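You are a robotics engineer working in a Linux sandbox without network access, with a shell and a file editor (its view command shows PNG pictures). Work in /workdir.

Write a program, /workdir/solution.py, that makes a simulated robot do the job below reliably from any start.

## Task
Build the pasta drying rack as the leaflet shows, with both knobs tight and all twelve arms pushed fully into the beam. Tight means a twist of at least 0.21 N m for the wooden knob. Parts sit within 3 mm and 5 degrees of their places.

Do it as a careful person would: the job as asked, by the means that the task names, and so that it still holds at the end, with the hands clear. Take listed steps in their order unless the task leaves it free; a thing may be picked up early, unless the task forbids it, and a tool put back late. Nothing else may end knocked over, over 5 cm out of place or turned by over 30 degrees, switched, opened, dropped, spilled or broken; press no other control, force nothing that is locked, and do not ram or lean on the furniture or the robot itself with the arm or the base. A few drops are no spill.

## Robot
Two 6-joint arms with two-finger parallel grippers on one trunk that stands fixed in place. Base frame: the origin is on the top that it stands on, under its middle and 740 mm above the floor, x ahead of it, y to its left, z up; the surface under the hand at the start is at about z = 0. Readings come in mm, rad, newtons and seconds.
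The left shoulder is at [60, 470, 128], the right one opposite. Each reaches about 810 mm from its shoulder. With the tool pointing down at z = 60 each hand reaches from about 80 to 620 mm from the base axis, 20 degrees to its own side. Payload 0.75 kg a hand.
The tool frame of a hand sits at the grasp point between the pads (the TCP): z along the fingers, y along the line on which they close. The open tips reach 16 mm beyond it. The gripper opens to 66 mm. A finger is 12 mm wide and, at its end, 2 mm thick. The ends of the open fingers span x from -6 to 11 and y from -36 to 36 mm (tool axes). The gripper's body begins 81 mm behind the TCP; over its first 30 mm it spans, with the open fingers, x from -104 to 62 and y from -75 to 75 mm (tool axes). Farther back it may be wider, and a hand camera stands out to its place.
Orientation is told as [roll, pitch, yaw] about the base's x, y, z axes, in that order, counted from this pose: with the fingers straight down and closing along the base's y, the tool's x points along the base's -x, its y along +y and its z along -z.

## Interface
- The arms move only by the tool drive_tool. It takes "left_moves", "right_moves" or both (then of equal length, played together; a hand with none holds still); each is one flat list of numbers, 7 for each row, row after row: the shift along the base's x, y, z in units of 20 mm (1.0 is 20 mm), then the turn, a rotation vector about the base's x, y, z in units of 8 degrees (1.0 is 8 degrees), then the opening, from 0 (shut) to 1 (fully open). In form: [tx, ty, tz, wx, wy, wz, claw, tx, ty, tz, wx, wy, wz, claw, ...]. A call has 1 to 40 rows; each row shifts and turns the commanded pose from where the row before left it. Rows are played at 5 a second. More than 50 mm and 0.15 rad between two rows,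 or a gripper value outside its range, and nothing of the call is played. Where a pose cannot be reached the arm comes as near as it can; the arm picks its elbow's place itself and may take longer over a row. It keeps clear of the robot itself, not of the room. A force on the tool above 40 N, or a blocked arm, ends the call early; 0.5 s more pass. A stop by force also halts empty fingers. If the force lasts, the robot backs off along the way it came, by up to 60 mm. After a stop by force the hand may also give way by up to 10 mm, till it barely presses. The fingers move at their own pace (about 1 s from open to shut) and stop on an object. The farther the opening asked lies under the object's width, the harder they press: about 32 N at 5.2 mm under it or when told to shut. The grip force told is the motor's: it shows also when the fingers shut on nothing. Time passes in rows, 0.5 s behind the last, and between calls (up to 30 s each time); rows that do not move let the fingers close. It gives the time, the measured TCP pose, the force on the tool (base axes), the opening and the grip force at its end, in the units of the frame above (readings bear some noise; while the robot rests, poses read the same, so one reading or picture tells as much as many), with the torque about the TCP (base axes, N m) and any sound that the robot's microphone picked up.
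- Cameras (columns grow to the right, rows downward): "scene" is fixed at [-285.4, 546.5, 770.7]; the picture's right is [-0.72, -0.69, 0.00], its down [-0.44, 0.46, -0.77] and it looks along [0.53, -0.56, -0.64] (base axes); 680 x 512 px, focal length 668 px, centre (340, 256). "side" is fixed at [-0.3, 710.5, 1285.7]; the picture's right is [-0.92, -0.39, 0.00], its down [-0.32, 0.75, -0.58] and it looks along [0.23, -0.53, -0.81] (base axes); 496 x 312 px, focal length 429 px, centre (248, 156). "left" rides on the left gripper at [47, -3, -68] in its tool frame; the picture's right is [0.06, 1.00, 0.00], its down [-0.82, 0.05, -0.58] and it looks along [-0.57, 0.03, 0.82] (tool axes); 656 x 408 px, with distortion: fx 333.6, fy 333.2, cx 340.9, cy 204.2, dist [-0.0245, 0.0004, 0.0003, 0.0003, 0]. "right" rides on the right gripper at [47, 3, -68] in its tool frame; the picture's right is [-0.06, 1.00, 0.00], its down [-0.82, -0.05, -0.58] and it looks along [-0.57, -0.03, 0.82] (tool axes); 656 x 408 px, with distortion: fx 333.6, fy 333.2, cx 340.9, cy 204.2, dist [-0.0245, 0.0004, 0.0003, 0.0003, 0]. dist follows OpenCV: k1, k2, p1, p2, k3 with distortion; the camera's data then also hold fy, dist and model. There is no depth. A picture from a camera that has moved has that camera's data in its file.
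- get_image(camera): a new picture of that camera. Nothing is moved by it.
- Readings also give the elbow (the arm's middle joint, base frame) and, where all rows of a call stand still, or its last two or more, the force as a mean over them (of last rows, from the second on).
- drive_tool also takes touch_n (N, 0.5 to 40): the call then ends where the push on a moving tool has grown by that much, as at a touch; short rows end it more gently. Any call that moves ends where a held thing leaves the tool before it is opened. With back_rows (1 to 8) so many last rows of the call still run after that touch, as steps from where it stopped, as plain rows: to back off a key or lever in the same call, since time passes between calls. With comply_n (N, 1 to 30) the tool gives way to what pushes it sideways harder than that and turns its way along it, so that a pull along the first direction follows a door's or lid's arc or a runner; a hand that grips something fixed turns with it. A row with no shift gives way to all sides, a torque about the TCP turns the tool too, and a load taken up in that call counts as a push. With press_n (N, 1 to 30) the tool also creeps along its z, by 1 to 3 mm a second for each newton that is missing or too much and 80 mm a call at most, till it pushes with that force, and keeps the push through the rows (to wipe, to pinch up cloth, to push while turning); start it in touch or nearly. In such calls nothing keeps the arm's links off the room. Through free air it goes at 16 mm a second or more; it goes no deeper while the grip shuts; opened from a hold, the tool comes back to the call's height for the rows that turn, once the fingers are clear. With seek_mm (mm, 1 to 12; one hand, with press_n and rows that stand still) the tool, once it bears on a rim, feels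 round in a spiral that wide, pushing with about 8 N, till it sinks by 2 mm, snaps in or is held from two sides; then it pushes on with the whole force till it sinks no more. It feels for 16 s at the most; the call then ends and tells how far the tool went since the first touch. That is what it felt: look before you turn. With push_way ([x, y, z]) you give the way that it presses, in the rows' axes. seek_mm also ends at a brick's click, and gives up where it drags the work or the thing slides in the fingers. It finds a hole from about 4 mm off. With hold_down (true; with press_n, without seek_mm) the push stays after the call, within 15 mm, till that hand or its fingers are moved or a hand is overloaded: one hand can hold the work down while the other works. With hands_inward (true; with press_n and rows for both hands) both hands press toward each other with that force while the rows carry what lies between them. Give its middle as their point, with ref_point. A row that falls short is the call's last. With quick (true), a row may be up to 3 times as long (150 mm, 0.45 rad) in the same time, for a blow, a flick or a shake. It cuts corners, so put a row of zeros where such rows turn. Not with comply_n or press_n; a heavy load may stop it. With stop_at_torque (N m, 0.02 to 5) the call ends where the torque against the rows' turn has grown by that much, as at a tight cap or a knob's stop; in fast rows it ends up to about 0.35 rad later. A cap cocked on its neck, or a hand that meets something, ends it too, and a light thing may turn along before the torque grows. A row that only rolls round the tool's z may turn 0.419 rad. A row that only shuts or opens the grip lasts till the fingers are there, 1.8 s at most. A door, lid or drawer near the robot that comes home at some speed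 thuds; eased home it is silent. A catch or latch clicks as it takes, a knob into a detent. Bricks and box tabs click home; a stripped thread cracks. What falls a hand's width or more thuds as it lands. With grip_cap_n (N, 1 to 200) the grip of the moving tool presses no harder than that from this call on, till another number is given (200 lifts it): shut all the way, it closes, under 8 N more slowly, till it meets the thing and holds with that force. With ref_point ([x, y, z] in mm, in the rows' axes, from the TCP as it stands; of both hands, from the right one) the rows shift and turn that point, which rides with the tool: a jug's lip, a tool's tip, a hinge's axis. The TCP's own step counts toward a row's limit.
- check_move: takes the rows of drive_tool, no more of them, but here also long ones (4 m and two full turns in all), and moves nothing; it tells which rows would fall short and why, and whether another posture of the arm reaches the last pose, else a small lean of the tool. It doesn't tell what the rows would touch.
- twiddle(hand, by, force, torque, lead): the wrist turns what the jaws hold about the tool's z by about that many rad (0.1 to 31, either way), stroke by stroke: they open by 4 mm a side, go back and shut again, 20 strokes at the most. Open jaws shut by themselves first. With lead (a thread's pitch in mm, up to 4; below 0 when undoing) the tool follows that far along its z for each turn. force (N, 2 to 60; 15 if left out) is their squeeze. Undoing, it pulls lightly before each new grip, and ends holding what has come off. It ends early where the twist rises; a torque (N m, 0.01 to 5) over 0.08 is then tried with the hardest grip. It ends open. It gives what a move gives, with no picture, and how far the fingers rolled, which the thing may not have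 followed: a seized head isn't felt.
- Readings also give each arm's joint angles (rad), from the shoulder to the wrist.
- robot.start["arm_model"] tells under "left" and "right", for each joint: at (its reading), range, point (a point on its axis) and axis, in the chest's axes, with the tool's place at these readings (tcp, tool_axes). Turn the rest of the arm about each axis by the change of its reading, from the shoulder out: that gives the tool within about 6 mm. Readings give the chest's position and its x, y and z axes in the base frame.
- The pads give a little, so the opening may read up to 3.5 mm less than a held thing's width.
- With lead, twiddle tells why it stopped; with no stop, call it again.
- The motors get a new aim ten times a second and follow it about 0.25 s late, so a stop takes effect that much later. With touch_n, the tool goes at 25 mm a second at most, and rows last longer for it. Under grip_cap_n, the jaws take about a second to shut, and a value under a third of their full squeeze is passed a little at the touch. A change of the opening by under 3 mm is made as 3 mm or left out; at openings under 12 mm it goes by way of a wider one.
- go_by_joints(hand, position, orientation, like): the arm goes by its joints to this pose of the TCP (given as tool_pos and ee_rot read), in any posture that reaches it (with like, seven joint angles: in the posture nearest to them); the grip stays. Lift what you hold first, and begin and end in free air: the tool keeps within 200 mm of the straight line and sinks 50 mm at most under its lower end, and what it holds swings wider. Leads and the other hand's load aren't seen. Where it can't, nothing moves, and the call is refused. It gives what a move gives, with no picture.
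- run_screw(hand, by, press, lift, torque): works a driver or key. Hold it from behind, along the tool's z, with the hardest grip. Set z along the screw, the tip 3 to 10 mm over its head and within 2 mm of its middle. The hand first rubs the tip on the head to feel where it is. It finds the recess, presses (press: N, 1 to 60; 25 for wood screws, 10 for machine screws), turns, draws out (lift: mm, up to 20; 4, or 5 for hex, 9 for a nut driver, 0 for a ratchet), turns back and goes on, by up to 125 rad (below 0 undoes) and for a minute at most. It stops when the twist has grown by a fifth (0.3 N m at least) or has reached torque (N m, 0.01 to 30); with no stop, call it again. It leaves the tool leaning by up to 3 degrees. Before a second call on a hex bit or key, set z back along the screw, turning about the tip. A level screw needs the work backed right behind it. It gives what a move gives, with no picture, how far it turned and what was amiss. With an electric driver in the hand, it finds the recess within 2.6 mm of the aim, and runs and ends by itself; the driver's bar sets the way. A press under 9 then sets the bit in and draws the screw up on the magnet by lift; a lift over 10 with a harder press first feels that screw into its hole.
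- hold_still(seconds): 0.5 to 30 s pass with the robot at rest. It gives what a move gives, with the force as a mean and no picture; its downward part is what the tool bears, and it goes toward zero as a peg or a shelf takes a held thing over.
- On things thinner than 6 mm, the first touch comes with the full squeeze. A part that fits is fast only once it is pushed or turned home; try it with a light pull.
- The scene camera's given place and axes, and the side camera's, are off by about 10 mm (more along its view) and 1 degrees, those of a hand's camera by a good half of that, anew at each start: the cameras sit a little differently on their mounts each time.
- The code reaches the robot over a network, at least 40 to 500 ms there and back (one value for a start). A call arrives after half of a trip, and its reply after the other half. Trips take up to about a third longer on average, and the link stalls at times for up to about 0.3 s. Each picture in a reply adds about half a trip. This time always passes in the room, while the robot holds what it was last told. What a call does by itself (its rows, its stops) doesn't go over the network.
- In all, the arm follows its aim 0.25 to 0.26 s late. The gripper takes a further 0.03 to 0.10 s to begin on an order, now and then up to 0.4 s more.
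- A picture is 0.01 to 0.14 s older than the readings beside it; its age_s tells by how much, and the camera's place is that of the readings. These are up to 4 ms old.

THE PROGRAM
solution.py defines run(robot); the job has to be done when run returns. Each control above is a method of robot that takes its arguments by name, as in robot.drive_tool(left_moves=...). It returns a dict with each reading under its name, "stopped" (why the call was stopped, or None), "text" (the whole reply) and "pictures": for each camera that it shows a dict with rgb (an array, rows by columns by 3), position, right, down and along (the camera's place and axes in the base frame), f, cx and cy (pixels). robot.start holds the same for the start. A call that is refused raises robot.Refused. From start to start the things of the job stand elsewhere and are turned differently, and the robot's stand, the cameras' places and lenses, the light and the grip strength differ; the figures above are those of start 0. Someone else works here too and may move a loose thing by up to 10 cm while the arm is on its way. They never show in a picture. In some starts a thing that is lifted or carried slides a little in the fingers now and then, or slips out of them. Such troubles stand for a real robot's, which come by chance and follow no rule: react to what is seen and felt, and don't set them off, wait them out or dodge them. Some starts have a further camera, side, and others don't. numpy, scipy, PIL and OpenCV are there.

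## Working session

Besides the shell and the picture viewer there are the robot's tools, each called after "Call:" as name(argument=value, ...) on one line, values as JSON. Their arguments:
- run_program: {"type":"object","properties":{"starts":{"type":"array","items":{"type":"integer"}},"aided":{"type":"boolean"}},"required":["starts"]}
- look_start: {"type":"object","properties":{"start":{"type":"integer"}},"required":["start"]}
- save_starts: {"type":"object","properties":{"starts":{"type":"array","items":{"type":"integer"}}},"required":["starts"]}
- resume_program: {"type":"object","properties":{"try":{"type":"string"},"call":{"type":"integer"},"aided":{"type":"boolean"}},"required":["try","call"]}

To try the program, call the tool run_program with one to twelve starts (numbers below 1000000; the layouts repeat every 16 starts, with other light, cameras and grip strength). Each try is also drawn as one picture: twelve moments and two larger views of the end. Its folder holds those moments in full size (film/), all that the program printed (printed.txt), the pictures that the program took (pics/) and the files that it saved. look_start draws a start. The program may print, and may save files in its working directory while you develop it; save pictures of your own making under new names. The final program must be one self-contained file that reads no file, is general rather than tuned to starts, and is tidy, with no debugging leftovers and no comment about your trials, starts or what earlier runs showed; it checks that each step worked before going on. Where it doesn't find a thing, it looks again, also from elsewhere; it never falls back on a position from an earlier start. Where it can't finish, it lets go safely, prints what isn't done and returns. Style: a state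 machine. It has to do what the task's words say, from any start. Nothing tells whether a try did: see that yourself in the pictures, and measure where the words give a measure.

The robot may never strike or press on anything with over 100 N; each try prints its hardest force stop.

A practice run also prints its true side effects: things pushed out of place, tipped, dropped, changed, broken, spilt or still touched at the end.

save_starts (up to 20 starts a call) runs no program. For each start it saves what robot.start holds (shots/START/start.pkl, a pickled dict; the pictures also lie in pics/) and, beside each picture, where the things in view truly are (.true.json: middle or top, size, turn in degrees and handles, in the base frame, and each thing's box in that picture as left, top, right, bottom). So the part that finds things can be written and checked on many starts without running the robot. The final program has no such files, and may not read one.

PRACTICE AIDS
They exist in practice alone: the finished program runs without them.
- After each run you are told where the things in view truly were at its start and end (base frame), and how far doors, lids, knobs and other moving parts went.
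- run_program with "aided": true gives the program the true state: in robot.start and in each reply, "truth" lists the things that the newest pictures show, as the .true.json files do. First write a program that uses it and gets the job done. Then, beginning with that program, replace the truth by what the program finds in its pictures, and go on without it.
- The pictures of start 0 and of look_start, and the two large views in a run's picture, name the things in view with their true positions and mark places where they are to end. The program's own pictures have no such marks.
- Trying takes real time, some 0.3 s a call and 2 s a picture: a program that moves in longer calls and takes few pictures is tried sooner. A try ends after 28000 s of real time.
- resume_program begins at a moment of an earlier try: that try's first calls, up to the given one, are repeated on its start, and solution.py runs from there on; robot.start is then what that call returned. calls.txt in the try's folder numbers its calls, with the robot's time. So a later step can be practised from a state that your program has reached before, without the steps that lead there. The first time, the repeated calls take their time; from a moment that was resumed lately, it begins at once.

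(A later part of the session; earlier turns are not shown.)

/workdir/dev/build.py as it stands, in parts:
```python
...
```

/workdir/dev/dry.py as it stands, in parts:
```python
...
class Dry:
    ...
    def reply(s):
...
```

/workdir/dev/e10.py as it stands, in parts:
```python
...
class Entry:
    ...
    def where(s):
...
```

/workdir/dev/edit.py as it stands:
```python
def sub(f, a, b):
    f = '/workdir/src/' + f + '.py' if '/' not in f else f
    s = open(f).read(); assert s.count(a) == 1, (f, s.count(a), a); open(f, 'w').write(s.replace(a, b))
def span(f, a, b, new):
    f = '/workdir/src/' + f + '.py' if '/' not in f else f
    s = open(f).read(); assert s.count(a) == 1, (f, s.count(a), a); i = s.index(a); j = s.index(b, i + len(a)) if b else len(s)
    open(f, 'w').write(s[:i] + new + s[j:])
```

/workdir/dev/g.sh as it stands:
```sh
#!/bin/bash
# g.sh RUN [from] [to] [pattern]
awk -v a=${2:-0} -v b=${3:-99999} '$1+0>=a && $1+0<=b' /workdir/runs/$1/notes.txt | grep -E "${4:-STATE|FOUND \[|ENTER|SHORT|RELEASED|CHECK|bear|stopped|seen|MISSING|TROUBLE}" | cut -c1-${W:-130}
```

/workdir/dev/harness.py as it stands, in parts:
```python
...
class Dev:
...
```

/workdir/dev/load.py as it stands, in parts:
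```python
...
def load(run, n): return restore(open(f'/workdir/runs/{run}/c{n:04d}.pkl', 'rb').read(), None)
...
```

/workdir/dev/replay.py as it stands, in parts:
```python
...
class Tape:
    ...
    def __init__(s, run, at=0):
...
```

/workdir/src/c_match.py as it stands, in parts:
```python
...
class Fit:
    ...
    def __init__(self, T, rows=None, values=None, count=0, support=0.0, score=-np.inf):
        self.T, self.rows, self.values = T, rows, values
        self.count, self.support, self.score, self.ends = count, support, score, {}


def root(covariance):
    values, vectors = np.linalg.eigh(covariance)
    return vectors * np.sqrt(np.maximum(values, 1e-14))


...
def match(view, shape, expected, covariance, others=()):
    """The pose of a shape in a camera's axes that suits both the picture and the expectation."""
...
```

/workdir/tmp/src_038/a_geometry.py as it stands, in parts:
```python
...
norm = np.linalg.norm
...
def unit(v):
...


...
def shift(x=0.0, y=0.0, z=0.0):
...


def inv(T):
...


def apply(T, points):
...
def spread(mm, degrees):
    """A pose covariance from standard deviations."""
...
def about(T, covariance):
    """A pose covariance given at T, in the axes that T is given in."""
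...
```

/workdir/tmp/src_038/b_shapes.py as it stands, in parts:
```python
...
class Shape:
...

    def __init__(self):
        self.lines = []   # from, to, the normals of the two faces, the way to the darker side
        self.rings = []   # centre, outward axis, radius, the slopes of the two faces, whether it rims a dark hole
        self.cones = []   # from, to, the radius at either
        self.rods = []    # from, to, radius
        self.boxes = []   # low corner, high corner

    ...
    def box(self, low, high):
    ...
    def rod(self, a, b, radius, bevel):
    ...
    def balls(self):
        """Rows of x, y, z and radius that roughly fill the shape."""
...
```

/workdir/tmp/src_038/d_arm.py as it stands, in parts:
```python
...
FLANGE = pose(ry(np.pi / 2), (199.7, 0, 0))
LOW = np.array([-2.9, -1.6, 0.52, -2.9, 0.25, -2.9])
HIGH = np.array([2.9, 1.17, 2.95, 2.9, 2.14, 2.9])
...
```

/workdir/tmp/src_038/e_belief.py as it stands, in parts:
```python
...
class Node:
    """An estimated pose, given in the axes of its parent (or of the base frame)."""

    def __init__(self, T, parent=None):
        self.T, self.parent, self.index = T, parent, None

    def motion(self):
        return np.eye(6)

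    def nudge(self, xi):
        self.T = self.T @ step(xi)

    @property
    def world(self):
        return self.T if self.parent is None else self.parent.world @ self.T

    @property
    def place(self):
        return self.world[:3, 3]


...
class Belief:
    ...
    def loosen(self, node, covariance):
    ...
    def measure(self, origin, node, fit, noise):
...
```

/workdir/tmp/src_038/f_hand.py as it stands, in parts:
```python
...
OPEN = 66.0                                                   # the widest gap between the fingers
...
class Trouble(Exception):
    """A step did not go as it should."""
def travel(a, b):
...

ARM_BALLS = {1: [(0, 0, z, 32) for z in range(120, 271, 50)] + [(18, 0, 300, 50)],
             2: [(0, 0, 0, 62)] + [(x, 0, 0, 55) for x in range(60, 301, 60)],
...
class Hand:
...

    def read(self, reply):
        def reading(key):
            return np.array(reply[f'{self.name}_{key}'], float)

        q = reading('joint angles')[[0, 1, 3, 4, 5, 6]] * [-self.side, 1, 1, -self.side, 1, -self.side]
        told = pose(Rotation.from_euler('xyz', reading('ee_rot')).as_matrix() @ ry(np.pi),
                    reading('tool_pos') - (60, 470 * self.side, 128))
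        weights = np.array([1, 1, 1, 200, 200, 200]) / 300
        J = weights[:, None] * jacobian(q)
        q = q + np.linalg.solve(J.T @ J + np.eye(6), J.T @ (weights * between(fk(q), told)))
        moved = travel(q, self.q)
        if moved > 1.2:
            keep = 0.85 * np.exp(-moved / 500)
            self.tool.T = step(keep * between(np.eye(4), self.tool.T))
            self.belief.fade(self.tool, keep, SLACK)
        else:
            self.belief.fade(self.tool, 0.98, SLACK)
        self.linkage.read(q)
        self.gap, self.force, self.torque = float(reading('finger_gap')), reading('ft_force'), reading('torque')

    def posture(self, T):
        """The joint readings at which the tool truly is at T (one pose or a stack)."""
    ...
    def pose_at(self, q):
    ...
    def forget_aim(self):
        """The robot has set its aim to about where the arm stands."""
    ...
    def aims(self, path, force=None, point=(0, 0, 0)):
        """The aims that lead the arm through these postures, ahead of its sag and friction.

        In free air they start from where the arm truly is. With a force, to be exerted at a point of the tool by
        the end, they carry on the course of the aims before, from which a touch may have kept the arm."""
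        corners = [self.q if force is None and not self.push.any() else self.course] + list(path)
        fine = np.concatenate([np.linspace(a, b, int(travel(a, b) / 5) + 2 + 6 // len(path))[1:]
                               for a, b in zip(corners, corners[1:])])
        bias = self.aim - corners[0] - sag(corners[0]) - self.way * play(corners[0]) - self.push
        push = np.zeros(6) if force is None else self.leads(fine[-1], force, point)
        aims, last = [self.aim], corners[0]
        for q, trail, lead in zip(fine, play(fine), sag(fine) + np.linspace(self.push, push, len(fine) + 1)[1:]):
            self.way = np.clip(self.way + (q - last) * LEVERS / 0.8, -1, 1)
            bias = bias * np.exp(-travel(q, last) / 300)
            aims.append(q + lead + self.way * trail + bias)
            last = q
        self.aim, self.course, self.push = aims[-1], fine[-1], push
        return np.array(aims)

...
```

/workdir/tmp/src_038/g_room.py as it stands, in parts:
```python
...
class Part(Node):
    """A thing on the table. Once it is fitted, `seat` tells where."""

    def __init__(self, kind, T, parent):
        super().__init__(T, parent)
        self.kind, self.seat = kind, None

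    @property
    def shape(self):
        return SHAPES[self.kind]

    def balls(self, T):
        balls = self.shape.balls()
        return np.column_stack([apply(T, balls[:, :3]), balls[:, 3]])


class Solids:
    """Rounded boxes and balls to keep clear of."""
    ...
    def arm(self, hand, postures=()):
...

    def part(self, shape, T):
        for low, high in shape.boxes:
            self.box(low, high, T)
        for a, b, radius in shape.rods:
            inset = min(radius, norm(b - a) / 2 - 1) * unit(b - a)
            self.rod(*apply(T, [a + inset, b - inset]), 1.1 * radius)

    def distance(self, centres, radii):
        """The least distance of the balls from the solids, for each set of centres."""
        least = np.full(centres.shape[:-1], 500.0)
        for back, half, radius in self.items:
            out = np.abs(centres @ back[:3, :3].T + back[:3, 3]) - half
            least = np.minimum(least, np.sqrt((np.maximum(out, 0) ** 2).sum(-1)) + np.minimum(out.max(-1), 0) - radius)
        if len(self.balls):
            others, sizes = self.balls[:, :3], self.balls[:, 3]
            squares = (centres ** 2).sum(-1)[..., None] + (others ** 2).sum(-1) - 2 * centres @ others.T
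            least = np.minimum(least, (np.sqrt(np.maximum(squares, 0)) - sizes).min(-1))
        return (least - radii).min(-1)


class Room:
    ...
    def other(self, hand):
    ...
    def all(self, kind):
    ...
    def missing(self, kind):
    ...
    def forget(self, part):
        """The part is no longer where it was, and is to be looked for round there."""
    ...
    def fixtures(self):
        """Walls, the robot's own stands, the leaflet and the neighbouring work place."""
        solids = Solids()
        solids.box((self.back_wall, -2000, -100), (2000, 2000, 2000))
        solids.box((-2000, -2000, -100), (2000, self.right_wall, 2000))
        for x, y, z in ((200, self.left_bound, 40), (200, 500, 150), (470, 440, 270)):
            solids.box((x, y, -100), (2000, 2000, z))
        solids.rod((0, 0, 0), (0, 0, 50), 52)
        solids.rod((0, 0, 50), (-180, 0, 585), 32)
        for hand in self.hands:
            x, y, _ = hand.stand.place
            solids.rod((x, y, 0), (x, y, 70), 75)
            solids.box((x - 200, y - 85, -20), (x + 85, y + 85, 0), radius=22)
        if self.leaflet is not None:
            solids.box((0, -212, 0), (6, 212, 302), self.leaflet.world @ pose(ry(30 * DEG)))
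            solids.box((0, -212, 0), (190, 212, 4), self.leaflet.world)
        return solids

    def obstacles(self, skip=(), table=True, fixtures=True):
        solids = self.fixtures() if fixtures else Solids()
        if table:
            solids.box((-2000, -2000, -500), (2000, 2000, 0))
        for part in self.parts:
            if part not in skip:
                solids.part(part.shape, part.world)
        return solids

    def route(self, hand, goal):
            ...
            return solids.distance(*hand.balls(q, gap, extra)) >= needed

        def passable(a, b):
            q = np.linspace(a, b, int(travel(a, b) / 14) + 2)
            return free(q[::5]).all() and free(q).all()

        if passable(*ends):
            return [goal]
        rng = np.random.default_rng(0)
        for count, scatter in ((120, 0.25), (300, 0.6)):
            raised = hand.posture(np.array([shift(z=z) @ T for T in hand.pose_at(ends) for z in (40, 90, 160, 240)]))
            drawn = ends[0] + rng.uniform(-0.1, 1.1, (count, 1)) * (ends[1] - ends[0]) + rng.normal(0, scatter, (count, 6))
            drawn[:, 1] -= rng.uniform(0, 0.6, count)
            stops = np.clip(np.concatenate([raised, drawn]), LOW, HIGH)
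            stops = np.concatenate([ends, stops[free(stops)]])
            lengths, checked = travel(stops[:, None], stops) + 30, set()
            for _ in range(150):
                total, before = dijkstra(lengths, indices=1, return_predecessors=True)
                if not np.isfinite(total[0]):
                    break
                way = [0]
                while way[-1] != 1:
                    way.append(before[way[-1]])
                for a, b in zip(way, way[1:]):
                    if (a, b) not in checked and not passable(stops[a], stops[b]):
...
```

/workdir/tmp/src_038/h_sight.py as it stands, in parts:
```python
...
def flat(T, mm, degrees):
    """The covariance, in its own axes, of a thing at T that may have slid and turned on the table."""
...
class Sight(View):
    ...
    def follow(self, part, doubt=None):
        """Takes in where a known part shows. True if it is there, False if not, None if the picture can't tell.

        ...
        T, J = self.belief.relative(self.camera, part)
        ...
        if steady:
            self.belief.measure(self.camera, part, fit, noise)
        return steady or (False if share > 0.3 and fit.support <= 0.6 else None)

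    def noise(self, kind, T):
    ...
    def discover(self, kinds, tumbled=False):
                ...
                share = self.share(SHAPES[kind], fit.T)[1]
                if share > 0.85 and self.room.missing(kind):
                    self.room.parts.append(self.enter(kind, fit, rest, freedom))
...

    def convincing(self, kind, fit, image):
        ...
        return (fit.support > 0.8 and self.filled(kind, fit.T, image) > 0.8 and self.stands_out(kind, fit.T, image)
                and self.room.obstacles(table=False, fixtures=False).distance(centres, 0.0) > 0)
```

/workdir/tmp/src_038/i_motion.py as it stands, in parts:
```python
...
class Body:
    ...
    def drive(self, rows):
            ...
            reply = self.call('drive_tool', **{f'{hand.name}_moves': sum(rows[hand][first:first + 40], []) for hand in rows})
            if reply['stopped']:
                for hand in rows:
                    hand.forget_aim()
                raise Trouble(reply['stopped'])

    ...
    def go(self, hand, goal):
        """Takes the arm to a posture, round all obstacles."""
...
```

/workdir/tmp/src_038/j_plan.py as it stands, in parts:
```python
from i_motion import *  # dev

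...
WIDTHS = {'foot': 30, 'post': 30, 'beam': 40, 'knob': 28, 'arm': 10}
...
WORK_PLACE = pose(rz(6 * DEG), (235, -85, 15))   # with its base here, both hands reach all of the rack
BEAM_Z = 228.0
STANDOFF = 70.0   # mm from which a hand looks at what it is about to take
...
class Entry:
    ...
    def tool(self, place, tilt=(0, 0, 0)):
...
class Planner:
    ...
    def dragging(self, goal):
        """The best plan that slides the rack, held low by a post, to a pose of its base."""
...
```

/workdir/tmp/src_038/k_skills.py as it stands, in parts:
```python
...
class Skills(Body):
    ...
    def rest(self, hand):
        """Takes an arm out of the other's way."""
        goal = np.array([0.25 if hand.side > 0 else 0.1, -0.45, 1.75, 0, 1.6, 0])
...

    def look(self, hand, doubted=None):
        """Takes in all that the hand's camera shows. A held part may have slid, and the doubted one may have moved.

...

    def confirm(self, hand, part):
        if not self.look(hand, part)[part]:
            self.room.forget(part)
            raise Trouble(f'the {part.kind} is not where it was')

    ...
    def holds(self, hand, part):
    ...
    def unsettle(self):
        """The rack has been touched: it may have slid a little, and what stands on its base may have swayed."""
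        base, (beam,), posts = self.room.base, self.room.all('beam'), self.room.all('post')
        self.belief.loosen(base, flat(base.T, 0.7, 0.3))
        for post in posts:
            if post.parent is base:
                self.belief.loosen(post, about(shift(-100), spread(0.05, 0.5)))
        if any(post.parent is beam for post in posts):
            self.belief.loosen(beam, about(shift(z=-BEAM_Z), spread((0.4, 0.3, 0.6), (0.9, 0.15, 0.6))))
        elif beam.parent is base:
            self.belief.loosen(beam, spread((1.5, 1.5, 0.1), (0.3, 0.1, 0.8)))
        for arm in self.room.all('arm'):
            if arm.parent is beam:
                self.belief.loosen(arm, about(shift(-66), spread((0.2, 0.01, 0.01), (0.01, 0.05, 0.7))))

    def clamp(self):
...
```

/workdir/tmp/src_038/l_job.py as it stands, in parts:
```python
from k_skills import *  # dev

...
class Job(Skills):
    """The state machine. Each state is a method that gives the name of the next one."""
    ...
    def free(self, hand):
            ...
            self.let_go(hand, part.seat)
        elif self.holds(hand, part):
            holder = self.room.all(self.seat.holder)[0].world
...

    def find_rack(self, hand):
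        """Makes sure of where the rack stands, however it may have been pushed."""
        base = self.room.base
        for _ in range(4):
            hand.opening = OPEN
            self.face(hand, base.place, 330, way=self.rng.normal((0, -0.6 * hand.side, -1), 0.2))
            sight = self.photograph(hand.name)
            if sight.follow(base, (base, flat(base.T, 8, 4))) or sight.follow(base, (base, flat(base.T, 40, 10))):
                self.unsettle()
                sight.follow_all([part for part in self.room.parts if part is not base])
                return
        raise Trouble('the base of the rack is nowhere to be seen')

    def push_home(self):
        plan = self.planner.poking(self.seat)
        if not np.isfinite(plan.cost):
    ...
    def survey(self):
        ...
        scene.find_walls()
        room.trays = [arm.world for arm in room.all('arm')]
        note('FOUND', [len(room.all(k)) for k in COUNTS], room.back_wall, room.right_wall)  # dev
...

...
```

View /workdir/start0/pics/000_scene.png

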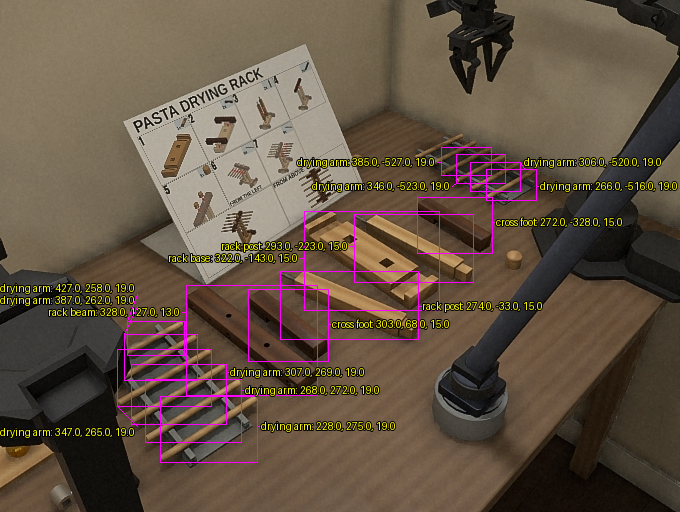

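```bash
cd /workdir && cat dev/harness.py; cat dev/t27.py dev/t30.py; ls runs | tail -14; df -h /workdir | tail -1
```

```text
# ================= dev harness
import pickle, time, sys, io, base64, zlib, traceback, types, os
np.set_printoptions(precision=2, suppress=True, linewidth=200)
class Dev:
    out = None; n = 0; log = []; view = None; im = None; truth = []; save_pics = True
def say(*a):
    if Dev.out is None: Dev.out = open('notes.txt', 'w')
    print(Dev.n, *a, file=Dev.out, flush=True)
def flush_picture():
    if Dev.im is not None and Dev.save_pics:
        cv2.imwrite('v%04d_%s.jpg' % (Dev.at, Dev.view.name), Dev.im[..., ::-1], [cv2.IMWRITE_JPEG_QUALITY, 92])
    Dev.im = None
def paint(v, fit, good=(0, 255, 0)):
    if Dev.view is not v or Dev.im is None:
        flush_picture(); Dev.view = v; Dev.at = Dev.n
        Dev.im = cv2.resize((255 * (v.rgb / 255.) ** .75).astype(np.uint8), None, fx=1.5, fy=1.5, interpolation=cv2.INTER_CUBIC)
    if fit.count:
        for (u, w), h in zip(v.project(apply(fit.T, fit.outline.points)), fit.hit):
            cv2.circle(Dev.im, (int(round((u + .5) * 1.5 - .5)), int(round((w + .5) * 1.5 - .5))), 1, good if h > .3 else (255, 0, 0), -1)
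def six(xi): return '[%.1f %.1f %.1f | %.1f %.1f %.1f]' % (*xi[:3], *(np.asarray(xi[3:]) / DEG))
def note(what, *a):
    if what == 'follow':
        v, part, fit, T, steady, wider = a
        paint(v, fit, (0, 255, 0) if steady else (255, 160, 0))
        say('  follow', v.name, part.kind, part.index.start // 6, 'n%d s%.2f' % (fit.count, fit.support), 'ok' if steady else 'NO', 'WIDER' * bool(wider), six(between(T, fit.T)),
            'chi %.0f' % v.belief.surprise(v.camera, part, fit, v.noise(part.kind, T)) if fit.count else '')
    elif what == 'fingers':
        v, hand, fit, T = a; paint(v, fit, (0, 200, 255))
        say('  fingers', hand.name, 'n%d s%.2f' % (fit.count, fit.support), six(between(T, fit.T)))
    elif what == 'candidate':
        v, kind, fit, rest, image = a; ok = fit.count and v.convincing(kind, fit, image)
        if ok: paint(v, fit, (255, 255, 255))
        if fit.support > .7: say('  candidate', v.name, kind, rest[:3, 3].round(), 's%.2f fill %.2f %s share %.2f' % (fit.support, v.filled(kind, fit.T, image), v.stats, v.share(SHAPES[kind], fit.T)[1]), 'FOUND' * bool(ok))
    elif what == 'settle':
        hand, miss, T = a; say('  settle', hand.name, six(np.r_[T[:3, :3] @ miss[:3], T[:3, :3] @ miss[3:]]))
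    elif what == 'checkpoint': checkpoint(*a)
    else: say(what, *a)
class Pick(pickle.Pickler):
    def persistent_id(s, o):
        if isinstance(o, Rec): return 'robot'
        if isinstance(o, (type, types.FunctionType)) and globals().get(o.__name__) is o and o.__module__ == Dev.__module__: return o.__name__
def checkpoint(job, tag=''):
    b = io.BytesIO(); Pick(b, 1).dump(job)
    open('c%04d.pkl' % Dev.n, 'wb').write(zlib.compress(b.getvalue()))
def restore(blob, robot):
    class Un(pickle.Unpickler):
        def persistent_load(s, k): return robot if k == 'robot' else globals()[k]
    return Un(io.BytesIO(zlib.decompress(blob))).load()
class Rec:
    def __init__(s, robot):
        s.robot = robot; s.start = robot.start; s.Refused = robot.Refused; s.add('start', {}, robot.start)
    def add(s, n, kw, r):
        e = {k: v for k, v in r.items() if k != 'pictures'}
        e['pictures'] = {c: dict(p, rgb=None) for c, p in r.get('pictures', {}).items()}
        Dev.log.append((Dev.n, n, kw, e))
        if r.get('truth'): Dev.truth = r['truth']
    def __getattr__(s, n):
        def f(**kw):
            Dev.n += 1
            r = getattr(s.robot, n)(**kw); s.add(n, kw, r)
            if n == 'get_image': say('picture', kw['camera']); return r
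            hs = [h for h in ('left', 'right') if h + '_moves' in kw or kw.get('hand') == h]
            extra = [l for l in r['text'].split('\n') if not l.startswith(('left_', 'right_', 'clock', 'chest', 'truth')) and 'joints allow' not in l]
            say(n, {k: (len(v) // 7 if 'moves' in k else np.round(v, 2).tolist() if isinstance(v, (list, float)) else v) for k, v in kw.items()}, 't%.1f' % r['clock'],
                *['p%s F%s M%s gap%.1f' % (r[h + '_tool_pos'], r[h + '_ft_force'], r[h + '_torque'], r[h + '_finger_gap']) for h in hs], ' / '.join(extra)[:600])
            return r
        return f
def run(robot):
    Dev.n = RESUME_AT
    robot = Rec(robot); t = time.time()
    try:
        main(robot, restore(base64.b85decode(RESUME), robot) if RESUME else None)
    except Exception:
        say(traceback.format_exc()); print(traceback.format_exc()[-700:])
    finally:
        flush_picture(); pickle.dump(Dev.log, open('log.pkl', 'wb'))
        print('calls', Dev.n, 'real %.0f s, cpu %.0f s' % (time.time() - t, time.process_time()))
from load import *
import time
for run_, n, m in (('038_start20', 175, 176), ('038_start16', 209, 210), ('038_start18', 205, 206), ('038_start22', 197, 198), ('038_start27', 217, 218)):
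    job = load(run_, n); room = job.room
    plan = job.planner.dragging(WORK_PLACE)
    e = [e for k, c, kw, e in pickle.load(open(f'../runs/{run_}/log.pkl', 'rb')) if k == m][0]
    for h in room.hands: h.read(e)
    hand = plan.hand; gap = hand.gap; hand.opening = OPEN
    goal = hand.posture(plan.part.world @ plan.grasp @ shift(z=-STANDOFF))
    solids = room.obstacles().arm(room.other(hand))
    print(run_, hand.q, goal, solids.distance(*hand.balls(np.array([hand.q, goal]), OPEN)), solids.distance(*hand.balls(np.array([hand.q]), gap)))
    t = time.time()
    try: print(len(room.route(hand, goal)))
    except Trouble as x: print(x)
    print('%.1f s' % (time.time() - t))
from replay import *
import collections
out = collections.defaultdict(list)
for run in sys.argv[1:]:
    for n, state, kind, seat in states(run):
        if state not in ('fetch', 'set_aside'): continue
        def hook(what, *a):
            if what == 'follow' and sys._getframe(3).f_code.co_name == 'confirm':
                v, part, fit, T, steady, wider = a
                out[part.kind].append((min(fit.ends.values(), default=9), fit.support, run[-2:], Dev.n))
        replay(run, n, hook)
for k, v in out.items():
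    print(k, len(v), 'no end', sum(x[0] == 9 for x in v), ' '.join('%.2f/%.2f@%s:%d' % x for x in sorted(v)[:7]))
036_start14
037_start14
038_start16
038_start17
038_start18
038_start19
038_start20
038_start21
038_start22
038_start23
038_start24
038_start25
038_start26
038_start27
/dev/vda        252G  4.2G   77G   6% /
```

```bash
cd /workdir && for r in runs/038_*; do grep -H -A1 -i "out of reach" $r/notes.txt | cut -c1-420 | sed 's/runs.038_//; s/notes.txt//' ; done | head -30
```

```text
start19/:470 drive_tool {'right_moves': 5} t753.9 p[166.3, -363.1, 87.0] F[0.4, 0.3, 5.6] M[-0.27, 0.29, -0.01] gap46.0 right hand out of reach, approached as far as the arm can: row 2 (row 2: the arm would meet the robot's body; short by 12.0 mm and 0.0 rad)
start19/-470   residual right [-0.08  5.32  4.5  -0.23 -9.73 -0.01] [-1.    1.    1.    0.53 -1.   -1.  ] [ 0.7  -0.59  2.59  0.07  1.17 -2.36]
--
start19/:471 drive_tool {'right_moves': 5} t755.1 p[166.1, -363.5, 75.0] F[0.8, 0.6, 5.0] M[-0.28, 0.21, 0.01] gap46.0 right hand out of reach, approached as far as the arm can: row 3 (row 3: the arm would meet the robot's body; short by 9.0 mm and 0.0 rad)
start19/-471   residual right [ -0.14   7.55   6.31  -0.37 -14.06   0.09] [-1.    1.    1.   -0.15 -1.   -1.  ] [ 0.7  -0.57  2.62  0.07  1.12 -2.36]
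--
start19/:472 drive_tool {'right_moves': 4} t755.9 p[165.9, -363.7, 74.7] F[1.5, 1.4, 4.6] M[-0.23, 0.27, 0.04] gap46.0 right hand out of reach, approached as far as the arm can: row 1 (row 1: the arm would meet the robot's body; short by 4.0 mm and 0.0 rad)
start19/-472   residual right [ -0.19   9.72   7.99  -0.5  -18.16   0.18] [-1.    1.    1.   -0.93 -1.   -0.73] [ 0.7  -0.57  2.62  0.07  1.12 -2.36]
--
start19/:473 drive_tool {'right_moves': 4} t756.9 p[165.8, -363.8, 74.6] F[0.6, 1.9, 4.7] M[-0.21, 0.2, -0.02] gap46.0 right hand out of reach, approached as far as the arm can: row 2 (row 2: the arm would meet the robot's body; short by 5.0 mm and 0.0 rad)
start19/-473   residual right [ -0.23  11.85   9.63  -0.61 -22.18   0.26] [-1.    1.    1.   -1.   -1.   -0.45] [ 0.7  -0.57  2.62  0.07  1.12 -2.36]
--
start19/:474 drive_tool {'right_moves': 1} t757.7 p[165.7, -363.9, 74.5] F[0.5, 1.1, 4.4] M[-0.22, 0.21, 0.03] gap46.0 right hand out of reach, approached as far as the arm can: row 1 (row 1: the arm would meet the robot's body; short by 10.0 mm and 0.0 rad)
start19/-474   residual right [ -0.26  13.67  11.03  -0.7  -25.63   0.33] [-1.    1.    1.   -1.   -1.   -0.18] [ 0.7  -0.57  2.62  0.07  1.12 -2.36]
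--
start19/:475 drive_tool {'right_moves': 1} t758.5 p[165.7, -364.0, 74.3] F[0.2, 1.4, 4.7] M[-0.24, 0.19, 0.0] gap46.0 right hand out of reach, approached as far as the arm can: row 1 (row 1: the arm would meet the robot's body; short by 8.0 mm and 0.0 rad)
start19/-475   residual right [ -0.28  15.24  12.2   -0.79 -28.59   0.39] [-1.   1.   1.  -1.  -1.   0.1] [ 0.7  -0.57  2.62  0.07  1.12 -2.36]
--
start19/:477 drive_tool {'right_moves': 5} t759.6 p[165.6, -364.1, 74.1] F[0.7, -0.1, 3.9] M[-0.15, 0.18, 0.01] gap46.0 right hand out of reach, approached as far as the arm can: row 1 (row 1: the arm would meet the robot's body; short by 4.0 mm and 0.0 rad)
start19/-477   residual right [ -0.2   19.53  14.36  -0.72 -35.03   0.42] [-1.    1.    1.   -1.   -1.    0.48] [ 0.7  -0.57  2.62  0.07  1.12 -2.36]
--
start19/:478 drive_tool {'right_moves': 4} t760.6 p[165.5, -364.2, 74.0] F[0.1, 0.2, 3.6] M[-0.16, 0.16, 0.01] gap46.0 right hand out of reach, approached as far as the arm can: row 2 (row 2: the arm would meet the robot's body; short by 6.0 mm and 0.0 rad)
start19/-478   residual right [ -0.14  22.71  15.9   -0.65 -39.8    0.43] [-1.    1.    1.   -1.   -1.    0.86] [ 0.7  -0.56  2.62  0.07  1.12 -2.36]
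--
start19/:479 drive_tool {'right_moves': 1} t761.5 p[165.5, -364.3, 73.9] F[0.0, 0.3, 4.0] M[-0.2, 0.14, -0.02] gap46.0 right hand out of reach, approached as far as the arm can: row 1 (row 1: the arm would meet the robot's body; short by 8.0 mm and 0.0 rad)
start19/-479   residual right [ -0.1   24.89  16.92  -0.6  -42.99   0.44] [-1.  1.  1. -1. -1.  1.] [ 0.7  -0.56  2.62  0.07  1.12 -2.36]
--
start19/:480 drive_tool {'right_moves': 1} t762.3 p[165.4, -364.3, 73.8] F[1.3, 0.8, 3.1] M[-0.14, 0.11, 0.01] gap46.0 right hand out of reach, approached as far as the arm can: row 1 (row 1: the arm would meet the robot's body; short by 6.0 mm and 0.0 rad)
start19/-480   residual right [ -0.08  26.39  17.63  -0.57 -45.2    0.44] [-1.  1.  1. -1. -1.  1.] [ 0.7  -0.56  2.62  0.07  1.12 -2.36]
--
```

```bash
cd /workdir; diff -rq src tmp/src_038; grep -H -A1 -i "out of reach" runs/038_start2*/notes.txt | cut -c1-400 | sed 's/runs.038_//; s/notes.txt//' | head -8; grep -c "out of reach" runs/038_*/notes.txt | tr '\n' ' '
```

```text
Files src/c_match.py and tmp/src_038/c_match.py differ
start21/:425 drive_tool {'right_moves': 13} t715.6 p[281.5, -82.8, 332.5] F[-8.1, -12.7, -11.0] M[0.2, -0.21, -0.08] gap42.3 right hand out of reach, approached as far as the arm can: row 9 (row 9: joint 5 at its end (1 is at the shoulder); short by 4.0 mm and 0.0 rad)
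start21/-425   residual right [  0.16   5.29 -12.73  -0.09   7.64   0.01] [-0.66  1.   -1.    0.52  1.    0.44] [ 1.03  0.53  0.42  0.06  2.19 -2.53]
--
start27/:539 drive_tool {'right_moves': 14} t1057.8 p[278.8, -70.5, 328.6] F[7.0, 14.1, 8.8] M[-0.24, 0.02, -0.05] gap42.2 right hand out of reach, approached as far as the arm can: row 12 (row 12: joint 5 at its end (1 is at the shoulder); short by 12.0 mm and 0.017 rad) / stops so far: 4, the hardest at 42 N
start27/-539   residual right [-0.04  3.36 -9.13 -0.1   5.54 -0.09] [ 0.58 -1.   -1.   -0.46  1.   -0.4 ] [ 1.07  0.57  0.37 -0.01  2.19  0.35]
runs/038_start16/notes.txt:0 runs/038_start17/notes.txt:0 runs/038_start18/notes.txt:0 runs/038_start19/notes.txt:17 runs/038_start20/notes.txt:0 runs/038_start21/notes.txt:1 runs/038_start22/notes.txt:0 runs/038_start23/notes.txt:0 runs/038_start24/notes.txt:0 runs/038_start25/notes.txt:0 runs/038_start26/notes.txt:0 runs/038_start27/notes.txt:1 
```

```bash
cd /workdir/dev && cat > /tmp/e1.py <<'EOF'
from edit import *
sub('d_arm', 'LOW = np.array([-2.9, -1.6, 0.52,', 'LOW = np.array([-2.9, -1.6, 0.62,')
sub('f_hand', "for z in range(120, 271, 50)] + [(18, 0, 300, 50)],", "for z in range(120, 271, 50)] + [(30, 0, 300, 50), (0, 30, 300, 26), (0, -30, 300, 26)],")
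sub('f_hand', "else self.course] + list(path)", "else self.course, *np.clip(path, LOW - 0.04, HIGH + 0.03)]")
sub('f_hand', '''    def read(self, reply):
        def reading''', '''    @property
    def home(self):
        """The posture in which the arm is out of the other's way."""
        return np.array([0.25 if self.side > 0 else 0.1, -0.45, 1.75, 0, 1.6, 0])

    def read(self, reply):
        def reading''')
span('k_skills', '''        """Takes an arm out of the other's way."""''', '    def look(', '''        if travel(hand.q, hand.home) > 80:
            self.go(hand, hand.home)

''')
sub('g_room', "solids.rod((x, y, 0), (x, y, 70), 75)", "solids.rod((x, y, 0), (x, y, 70), 100)")
sub('g_room', '''        rng = np.random.default_rng(0)
        for count, scatter in ((120, 0.25), (300, 0.6)):
            raised = hand.posture(np.array([shift(z=z) @ T for T in hand.pose_at(ends) for z in (40, 90, 160, 240)]))
''', '''        rng = np.random.default_rng(0)
        retreats = hand.posture(np.array([shift(z=up) @ T @ shift(z=-back) for T in hand.pose_at(ends)
                                          for up in (0, 40, 90, 160, 240) for back in (0, 50, 110) if up or back]))
        for count, scatter in ((120, 0.25), (300, 0.6)):
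''')
sub('g_room', "np.concatenate([raised, drawn])", "np.concatenate([retreats, [hand.home], (ends + hand.home) / 2, drawn])")
sub('i_motion', '''            if reply['stopped']:
                for hand in rows:
                    hand.forget_aim()
                raise Trouble(reply['stopped'])''', '''            if reply['stopped'] or 'out of reach' in reply['text']:
                for hand in rows:
                    hand.forget_aim()
                raise Trouble(reply['stopped'] or 'a move fell short')''')
EOF
PYTHONPATH=. python3 /tmp/e1.py && python3 t27.py
```

```text
038_start20 [ 1.45  0.16  2.12 -1.31  1.3  -0.86] [0.25 0.27 1.97 1.21 1.01 1.14] [22.93 32.98] [17.73]
3
0.4 s
038_start16 [ 1.65  0.17  2.09 -1.2   1.4  -0.87] [ 1.62  0.18  2.09 -1.02  1.23 -0.93] [24.28 35.95] [18.09]
1
0.0 s
038_start18 [ 1.53 -0.02  2.37 -1.41  1.17 -0.84] [0.26 0.28 1.94 1.13 1.15 1.07] [22.58 32.88] [16.17]
no free way for the right arm
1.1 s
038_start22 [ 1.48  0.02  2.34 -1.51  1.16 -0.84] [0.27 0.33 1.87 1.04 1.15 1.11] [21.52 33.74] [15.33]
no free way for the right arm
1.2 s
038_start27 [ 1.46  0.27  1.94 -1.2   1.42 -0.83] [0.26 0.12 2.19 1.34 0.8  1.18] [21.96 33.63] [15.43]
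no free way for the right arm
1.1 s
```

```bash
cd /workdir/dev && cat > t31.py <<'EOF'
from load import *
for run_, n, m in (('038_start18', 205, 206), ('038_start22', 197, 198), ('038_start27', 217, 218)):
    job = load(run_, n); room = job.room
    plan = job.planner.dragging(WORK_PLACE)
    e = [e for k, c, kw, e in pickle.load(open(f'../runs/{run_}/log.pkl', 'rb')) if k == m][0]
    for h in room.hands: h.read(e)
    hand = plan.hand; hand.opening = OPEN
    goal = hand.posture(plan.part.world @ plan.grasp @ shift(z=-STANDOFF))
    solids = room.obstacles().arm(room.other(hand))
    print(run_, hand.gap, hand.tool.place, room.other(hand).tool.place)
    for q in (hand.q, goal):
        T = hand.pose_at(q)
        print([round(float(solids.distance(*hand.balls(hand.posture(shift(z=up) @ T @ shift(z=-back))[None], OPEN))[0])) for up, back in ((0,0),(10,0),(40,0),(90,0),(0,10),(0,25),(0,50),(0,110))])
    (c,), r = hand.balls(hand.q[None], OPEN)
    d = solids.distance(c[:, None], r[:, None]); k = np.argsort(d)[:3]; print(k, d[k], c[k].round())
    print(solids.distance(*hand.balls(np.linspace(hand.q, hand.home, 20), OPEN)).round(), solids.distance(*hand.balls(np.linspace(goal, hand.home, 20), OPEN)).round())
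EOF
python3 t31.py
```

```text
038_start18 44.4 [ 252.63 -174.37  144.22] [318.22 527.38 316.86]
[23, 23, 23, 23, 30, 42, 46, 45]
[33, 33, 32, 30, 40, 45, 45, 45]
[23 21 24] [22.58 23.89 24.08] [[ 261. -138.  145.]
 [ 259. -138.  141.]
 [ 272. -206.  145.]]
[ 23.  -8. -12. -11.  -9.   9.  10.  -5.  -4.  16.  41.  44.  44.  44.  43.  43.  43.  42.  42.  42.] [33. 35. 37. 42. 45. 46. 46. 46. 46. 46. 45. 45. 45. 45. 44. 44. 43. 43. 42. 42.]
038_start22 44.5 [ 276.38 -173.01  145.57] [312.4  539.56 318.65]
[22, 22, 22, 22, 29, 41, 45, 45]
[34, 34, 33, 32, 41, 44, 44, 44]
[23 21 24] [21.52 22.81 24.96] [[ 286. -137.  147.]
 [ 284. -137.  142.]
 [ 295. -205.  146.]]
[ 22.  -8. -10. -10.  -5.  15.  14.   3.   5.  23.  44.  44.  44.  44.  43.  43.  43.  42.  42.  41.] [34. 36. 39. 44. 45. 45. 45. 45. 45. 45. 45. 45. 45. 45. 44. 44. 43. 43. 42. 41.]
038_start27 44.4 [ 283.75 -140.03  148.14] [311.57 534.14 317.34]
[22, 22, 22, 24, 29, 41, 45, 13]
[34, 34, 33, 32, 41, 47, 47, 46]
[23 21 24] [21.96 23.3  24.26] [[ 306. -110.  149.]
 [ 305. -110.  145.]
 [ 289. -177.  148.]]
[ 22.  -4. -20. -26. -20.  -1.  -9. -25.  -9.  14.  41.  46.  46.  46.  45.  45.  45.  44.  43.  43.] [34. 31. 29. 30. 33. 37. 43. 47. 46. 46. 46. 46. 46. 45. 45. 45. 44. 44. 43. 43.]
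```

```bash
cd /workdir/dev && cat > /tmp/e2.py <<'EOF'
from edit import *
sub('g_room', "for count, scatter in ((120, 0.25), (300, 0.6)):", "for count, scatter in ((10, 0.25), (100, 0.25), (250, 0.6)):")
sub('g_room', "for _ in range(150):", "for _ in range(400):")
EOF
PYTHONPATH=. python3 /tmp/e2.py && python3 t27.py
```

```text
038_start20 [ 1.45  0.16  2.12 -1.31  1.3  -0.86] [0.25 0.27 1.97 1.21 1.01 1.14] [22.93 32.98] [17.73]
4
0.5 s
038_start16 [ 1.65  0.17  2.09 -1.2   1.4  -0.87] [ 1.62  0.18  2.09 -1.02  1.23 -0.93] [24.28 35.95] [18.09]
1
0.0 s
038_start18 [ 1.53 -0.02  2.37 -1.41  1.17 -0.84] [0.26 0.28 1.94 1.13 1.15 1.07] [22.58 32.88] [16.17]
3
0.5 s
038_start22 [ 1.48  0.02  2.34 -1.51  1.16 -0.84] [0.27 0.33 1.87 1.04 1.15 1.11] [21.52 33.74] [15.33]
4
0.5 s
038_start27 [ 1.46  0.27  1.94 -1.2   1.42 -0.83] [0.26 0.12 2.19 1.34 0.8  1.18] [21.96 33.63] [15.43]
3
0.5 s
```

```bash
cd /workdir && grep -H "FOUND \[" runs/038_*/notes.txt | sed 's/runs.038_//; s/notes.txt//' | cut -c1-80; for s in 17 23 24 27; do echo == $s; W=90 dev/g.sh 038_start$s 0 9999 "TROUBLE|set_aside" | head -8; done
```

```text
start16/:22 FOUND [1, 1, 2, 2, 10, 2] 712.008987337725 -640.0
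start17/:22 FOUND [1, 1, 2, 2, 11, 2] 712.6888405353343 -630.0
start18/:22 FOUND [1, 1, 2, 2, 10, 1] 759.930958297517 -688.0
start19/:22 FOUND [1, 1, 2, 2, 11, 2] 710.5288783110285 -634.0
start20/:22 FOUND [1, 1, 2, 2, 12, 2] 751.9300699817271 -682.0
start21/:22 FOUND [1, 1, 1, 1, 11, 1] 759.8384697647232 -684.0
start22/:22 FOUND [1, 1, 2, 2, 11, 2] 761.3774705659047 -630.0
start23/:22 FOUND [1, 1, 2, 2, 11, 2] 759.8323086435289 -686.0
start24/:22 FOUND [1, 1, 2, 2, 9, 2] 711.156323514145 -636.0
start25/:22 FOUND [1, 1, 2, 2, 11, 2] 757.1263866626219 -682.0
start26/:22 FOUND [1, 0, 2, 2, 10, 2] 762.3432217920252 -684.0
start27/:22 FOUND [1, 1, 2, 2, 11, 2] 754.5443905886019 -682.0
== 17
26 STATE set_aside foot 0
42 STATE set_aside foot 0
238 STATE set_aside beam 4
411 STATE set_aside knob 6
775 TROUBLE no hand can take the arm
778 TROUBLE a part is nowhere to be seen: arm
928 TROUBLE no hand can push the arm home
933 TROUBLE no hand can push the arm home
== 23
26 STATE set_aside foot 0
81 STATE set_aside foot 1
224 TROUBLE no hand can take the beam
227 TROUBLE no hand can take the beam
230 TROUBLE no hand can take the beam
233 TROUBLE no hand can take the beam
236 TROUBLE no hand can take the beam
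239 TROUBLE no hand can take the beam
== 24
158 TROUBLE no hand can take the post
162 TROUBLE no hand can take the post
165 TROUBLE no hand can take the post
168 TROUBLE no hand can take the post
171 TROUBLE no hand can take the post
174 TROUBLE no hand can take the post
177 TROUBLE no hand can take the post
180 TROUBLE no hand can take the post
== 27
35 STATE set_aside foot 0
84 STATE set_aside foot 1
218 TROUBLE no free way for the right arm
248 STATE set_aside beam 4
274 TROUBLE stopped in row 4 (right hand): the force on the tool passed its limit at 40 N 
298 TROUBLE stopped in row 4 (right hand): the force on the tool passed its limit at 40 N 
324 TROUBLE stopped in row 4 (right hand): the force on the tool passed its limit at 42 N 
352 TROUBLE stopped in row 4 (right hand): the force on the tool passed its limit at 40 N 
```

```bash
cd /workdir && python3 - <<'EOF'
import glob,re,collections,numpy as np
d=collections.defaultdict(list)
for f in glob.glob('runs/038_*/notes.txt'):
    for l in open(f):
        m=re.match(r'\d+ CHECK (\w+) True \[(.*) \| (.*)\] short (\S+) \+- (\S+)',l)
        if m and float(m[5])<1.2:
            r=np.array(m[3].split(),float); t=np.hypot(r[1],r[2]) if m[1] in('post','arm') else np.hypot(r[0],r[1])
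            d[m[1]].append((float(m[4]),t))
for k,v in d.items():
    v=np.array(v); print(k,len(v),'short',np.percentile(v[:,0],[0,10,50,90,100]).round(1),'tilt',np.percentile(v[:,1],[50,90,97,100]).round(1))
EOF
```

```text
foot 22 short [-1.9 -0.3  0.1  0.7  1. ] tilt [0.6 1.1 1.3 1.4]
post 21 short [-0.3 -0.2  0.3  1.1  1.3] tilt [1.2 2.2 2.3 2.4]
beam 11 short [0.4 0.4 1.3 1.9 3.1] tilt [0.3 0.6 0.6 0.6]
knob 17 short [-1.  -1.  -0.6  1.8  5.4] tilt [0.6 1.1 1.2 1.3]
arm 317 short [-5.  -0.5  0.3  1.9  7.7] tilt [0.4 2.  3.8 4.1]
```

```bash
cd /workdir/dev && cat > /tmp/e3.py <<'EOF'
from edit import *
# ends of long parts
sub('c_match', '''self.count, self.support, self.score, self.ends = count, support, score, {}
''', '''self.count, self.support, self.score, self.ends = count, support, score, {}

    @property
    def ends_agree(self):
        """Long edges agree with a picture however far a part has slid along them; its ends don't."""
        return min(self.ends.values(), default=1) > 0.45
''')
sub('g_room', "self.kind, self.seat = kind, None", "self.kind, self.seat, self.fit = kind, None, None")
sub('g_room', 'Once it is fitted, `seat` tells where."""', 'Once it is in the rack, `seat` tells where. `fit` is how it showed last."""')
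sub('h_sight', '''            self.belief.measure(self.camera, part, fit, noise)
        return steady''', '''            self.belief.measure(self.camera, part, fit, noise)
            part.fit = fit
        return steady''')
sub('h_sight', '''                if share > 0.85 and self.room.missing(kind):''', '''                whole = share > 0.85 and fit.ends_agree and (len(fit.ends) == 2 or kind in ('arm', 'knob'))
                if whole and self.room.missing(kind):''')
sub('k_skills', '''        if not self.look(hand, part)[part]:
            self.room.forget(part)
''', '''        if not (self.look(hand, part)[part] and part.fit.support > 0.7 and part.fit.ends_agree):
            if part.seat is None:
                self.room.forget(part)
''')
sub('k_skills', '''        base, (beam,), posts = self.room.base, self.room.all('beam'), self.room.all('post')
        self.belief.loosen(base, flat(base.T, 0.7, 0.3))
        for post in posts:
            if post.parent is base:
                self.belief.loosen(post, about(shift(-100), spread(0.05, 0.5)))
        if any(post.parent is beam for post in posts):
            self.belief.loosen(beam, about(shift(z=-BEAM_Z), spread((0.4, 0.3, 0.6), (0.9, 0.15, 0.6))))
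        elif beam.parent is base:
            self.belief.loosen(beam, spread((1.5, 1.5, 0.1), (0.3, 0.1, 0.8)))
        for arm in self.room.all('arm'):
            if arm.parent is beam:
                self.belief.loosen(arm, about(shift(-66), spread((0.2, 0.01, 0.01), (0.01, 0.05, 0.7))))
''', '''        base = self.room.base
        self.belief.loosen(base, flat(base.T, 0.7, 0.3))
        wobbly = [post for post in self.room.all('post') if post.parent is base]
        for post in wobbly:
            self.belief.loosen(post, about(shift(-100), spread(0.05, 0.5)))
        for beam in self.room.all('beam'):
            if beam.parent is base:
                self.belief.loosen(beam, spread((1.5, 1.5, 0.1), (0.3, 0.1, 0.8)) if wobbly
                                   else about(shift(z=-BEAM_Z), spread((0.4, 0.3, 0.6), (0.9, 0.15, 0.6))))
            for arm in self.room.all('arm'):
                if arm.parent is beam:
                    self.belief.loosen(arm, about(shift(-66), spread((0.2, 0.01, 0.01), (0.01, 0.05, 0.7))))
''')
sub('l_job', "        elif self.holds(hand, part):", "        elif hand.gap > WIDTHS[part.kind] - 5:")
# trays
sub('g_room', '''    @property
    def base(self):''', '''    def find_trays(self):
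        """Arms that lie side by side are in a tray, which holds six of them across two combs."""
        rest = self.all('arm')
        while rest:
            T = rest[0].world
            places = apply(inv(T), [arm.place for arm in rest])
            row = (np.abs(places[:, 0]) < 12) & (np.abs(places[:, 1]) < 220)
            if row.sum() > 1:
                self.trays.append((T, places[row, 1].max() - 220, places[row, 1].min() + 220))
            rest = [arm for arm, taken in zip(rest, row) if not taken]

    @property
    def base(self):''')
sub('g_room', '''        for part in self.parts:
            if part not in skip:''', '''        for T, low, high in self.trays:
            for x in (-40, 40):
                solids.box((x - 4, low, -19), (x + 4, high, 1), T)
        for part in self.parts:
            if part not in skip:''')
sub('l_job', "room.trays = [arm.world for arm in room.all('arm')]", "room.find_trays()")
sub('h_sight', "and self.room.obstacles(table=False, fixtures=False).distance(centres, 0.0) > 0)",
 "and Solids((part.shape, part.world) for part in self.room.parts).distance(centres, 0.0) > 0)")
sub('g_room', '''    def __init__(self):
        self.items, self.balls = [], np.zeros((0, 4))
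''', '''    def __init__(self, shapes=()):
        self.items, self.balls = [], np.zeros((0, 4))
        self.shapes(shapes)
''')
span('g_room', "    def part(self, shape, T):", "    def distance(", '''    def shapes(self, placed):
        for shape, T in placed:
            for low, high in shape.boxes:
                self.box(low, high, T)
            for a, b, radius in shape.rods:
                inset = min(radius, norm(b - a) / 2 - 1) * unit(b - a)
                self.rod(*apply(T, [a + inset, b - inset]), 1.1 * radius)
        return self

''')
sub('g_room', '''        for part in self.parts:
            if part not in skip:
                solids.part(part.shape, part.world)
        return solids
''', '''        return solids.shapes((part.shape, part.world) for part in self.parts if part not in skip)
''')
sub('l_job', '''        solids = Solids()
        for shape, T in keep_free:
            solids.part(shape, T)
''', '''        solids = Solids(keep_free)
''')
EOF
PYTHONPATH=. python3 /tmp/e3.py && cat > t32.py <<'EOF'
from replay import *
import load as L
for run in sys.argv[1:]:
    out = []
    def hook(what, *a):
        if what == 'FOUND': out.append(a[0])
    L.note = hook
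    job = Job(Tape(run))
    job.face = (lambda f: lambda hand, *a, **k: step_to(job))(None)
    def step_to(job):
        t = job.robot
        while t.log[Dev.n + 1][0] == 'drive_tool':
            Dev.n += 1
            for h in job.room.hands: h.read(t.log[Dev.n][2])
        return True
    job.rest = lambda hand: None
    try: job.survey()
    except Over: print('over', Dev.n)
    old = [l for l in open(f'../runs/{run}/notes.txt') if 'FOUND [' in l][0].split('FOUND')[1][:21]
    print(run, old, out, len(job.room.hints), [(T[:2, 3].round(), round(a), round(b)) for T, a, b in job.room.trays])
EOF
(python3 t32.py 038_start{16,17,18,19,20,21} > /tmp/a.txt 2>&1 & python3 t32.py 038_start{22,23,24,25,26,27} > /tmp/b.txt 2>&1; wait; cat /tmp/a.txt /tmp/b.txt | cut -c1-200)
```

```text
038_start16  [1, 1, 2, 2, 10, 2]  [[1, 1, 2, 2, 10, 2]] 3 [(array([ 266., -521.]), -220, 59), (array([434., 254.]), -59, 220)]
038_start17  [1, 1, 2, 2, 11, 2]  [[1, 1, 2, 2, 11, 2]] 4 [(array([ 279., -509.]), -179, 59), (array([266., 281.]), -59, 180)]
038_start18  [1, 1, 2, 2, 10, 1]  [[1, 1, 2, 2, 10, 1]] 6 [(array([ 331., -589.]), -99, 220), (array([479., 181.]), -18, 220)]
038_start19  [1, 1, 2, 2, 11, 2]  [[1, 1, 2, 2, 11, 2]] 5 [(array([ 416., -487.]), -140, 99), (array([378., 260.]), -139, 99)]
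038_start20  [1, 1, 2, 2, 12, 2]  [[1, 1, 2, 2, 12, 2]] 3 [(array([ 329., -555.]), -99, 139), (array([295., 245.]), -18, 220)]
038_start21  [1, 1, 1, 1, 11, 1]  [[1, 0, 1, 1, 11, 1]] 14 [(array([ 395., -539.]), -139, 99), (array([286., 219.]), -17, 220)]
038_start22  [1, 1, 2, 2, 11, 2]  [[1, 1, 2, 2, 11, 2]] 3 [(array([ 468., -520.]), -99, 139), (array([285., 167.]), -58, 220)]
038_start23  [1, 1, 2, 2, 11, 2]  [[1, 1, 2, 2, 11, 2]] 7 [(array([ 229., -478.]), -220, 59), (array([299., 187.]), -58, 180)]
038_start24  [1, 1, 2, 2, 9, 2] 7 [[1, 1, 2, 2, 9, 2]] 7 [(array([ 287., -539.]), -220, 99), (array([293., 243.]), -139, 102)]
038_start25  [1, 1, 2, 2, 11, 2]  [[1, 1, 2, 2, 11, 2]] 2 [(array([ 282., -481.]), -220, 58), (array([351., 240.]), -58, 179)]
038_start26  [1, 0, 2, 2, 10, 2]  [[1, 1, 2, 2, 9, 2]] 9 [(array([ 321., -576.]), -180, 139), (array([522., 227.]), -180, 58)]
038_start27  [1, 1, 2, 2, 11, 2]  [[1, 1, 2, 2, 11, 2]] 6 [(array([ 253., -543.]), -59, 220), (array([393., 210.]), -58, 180)]
```

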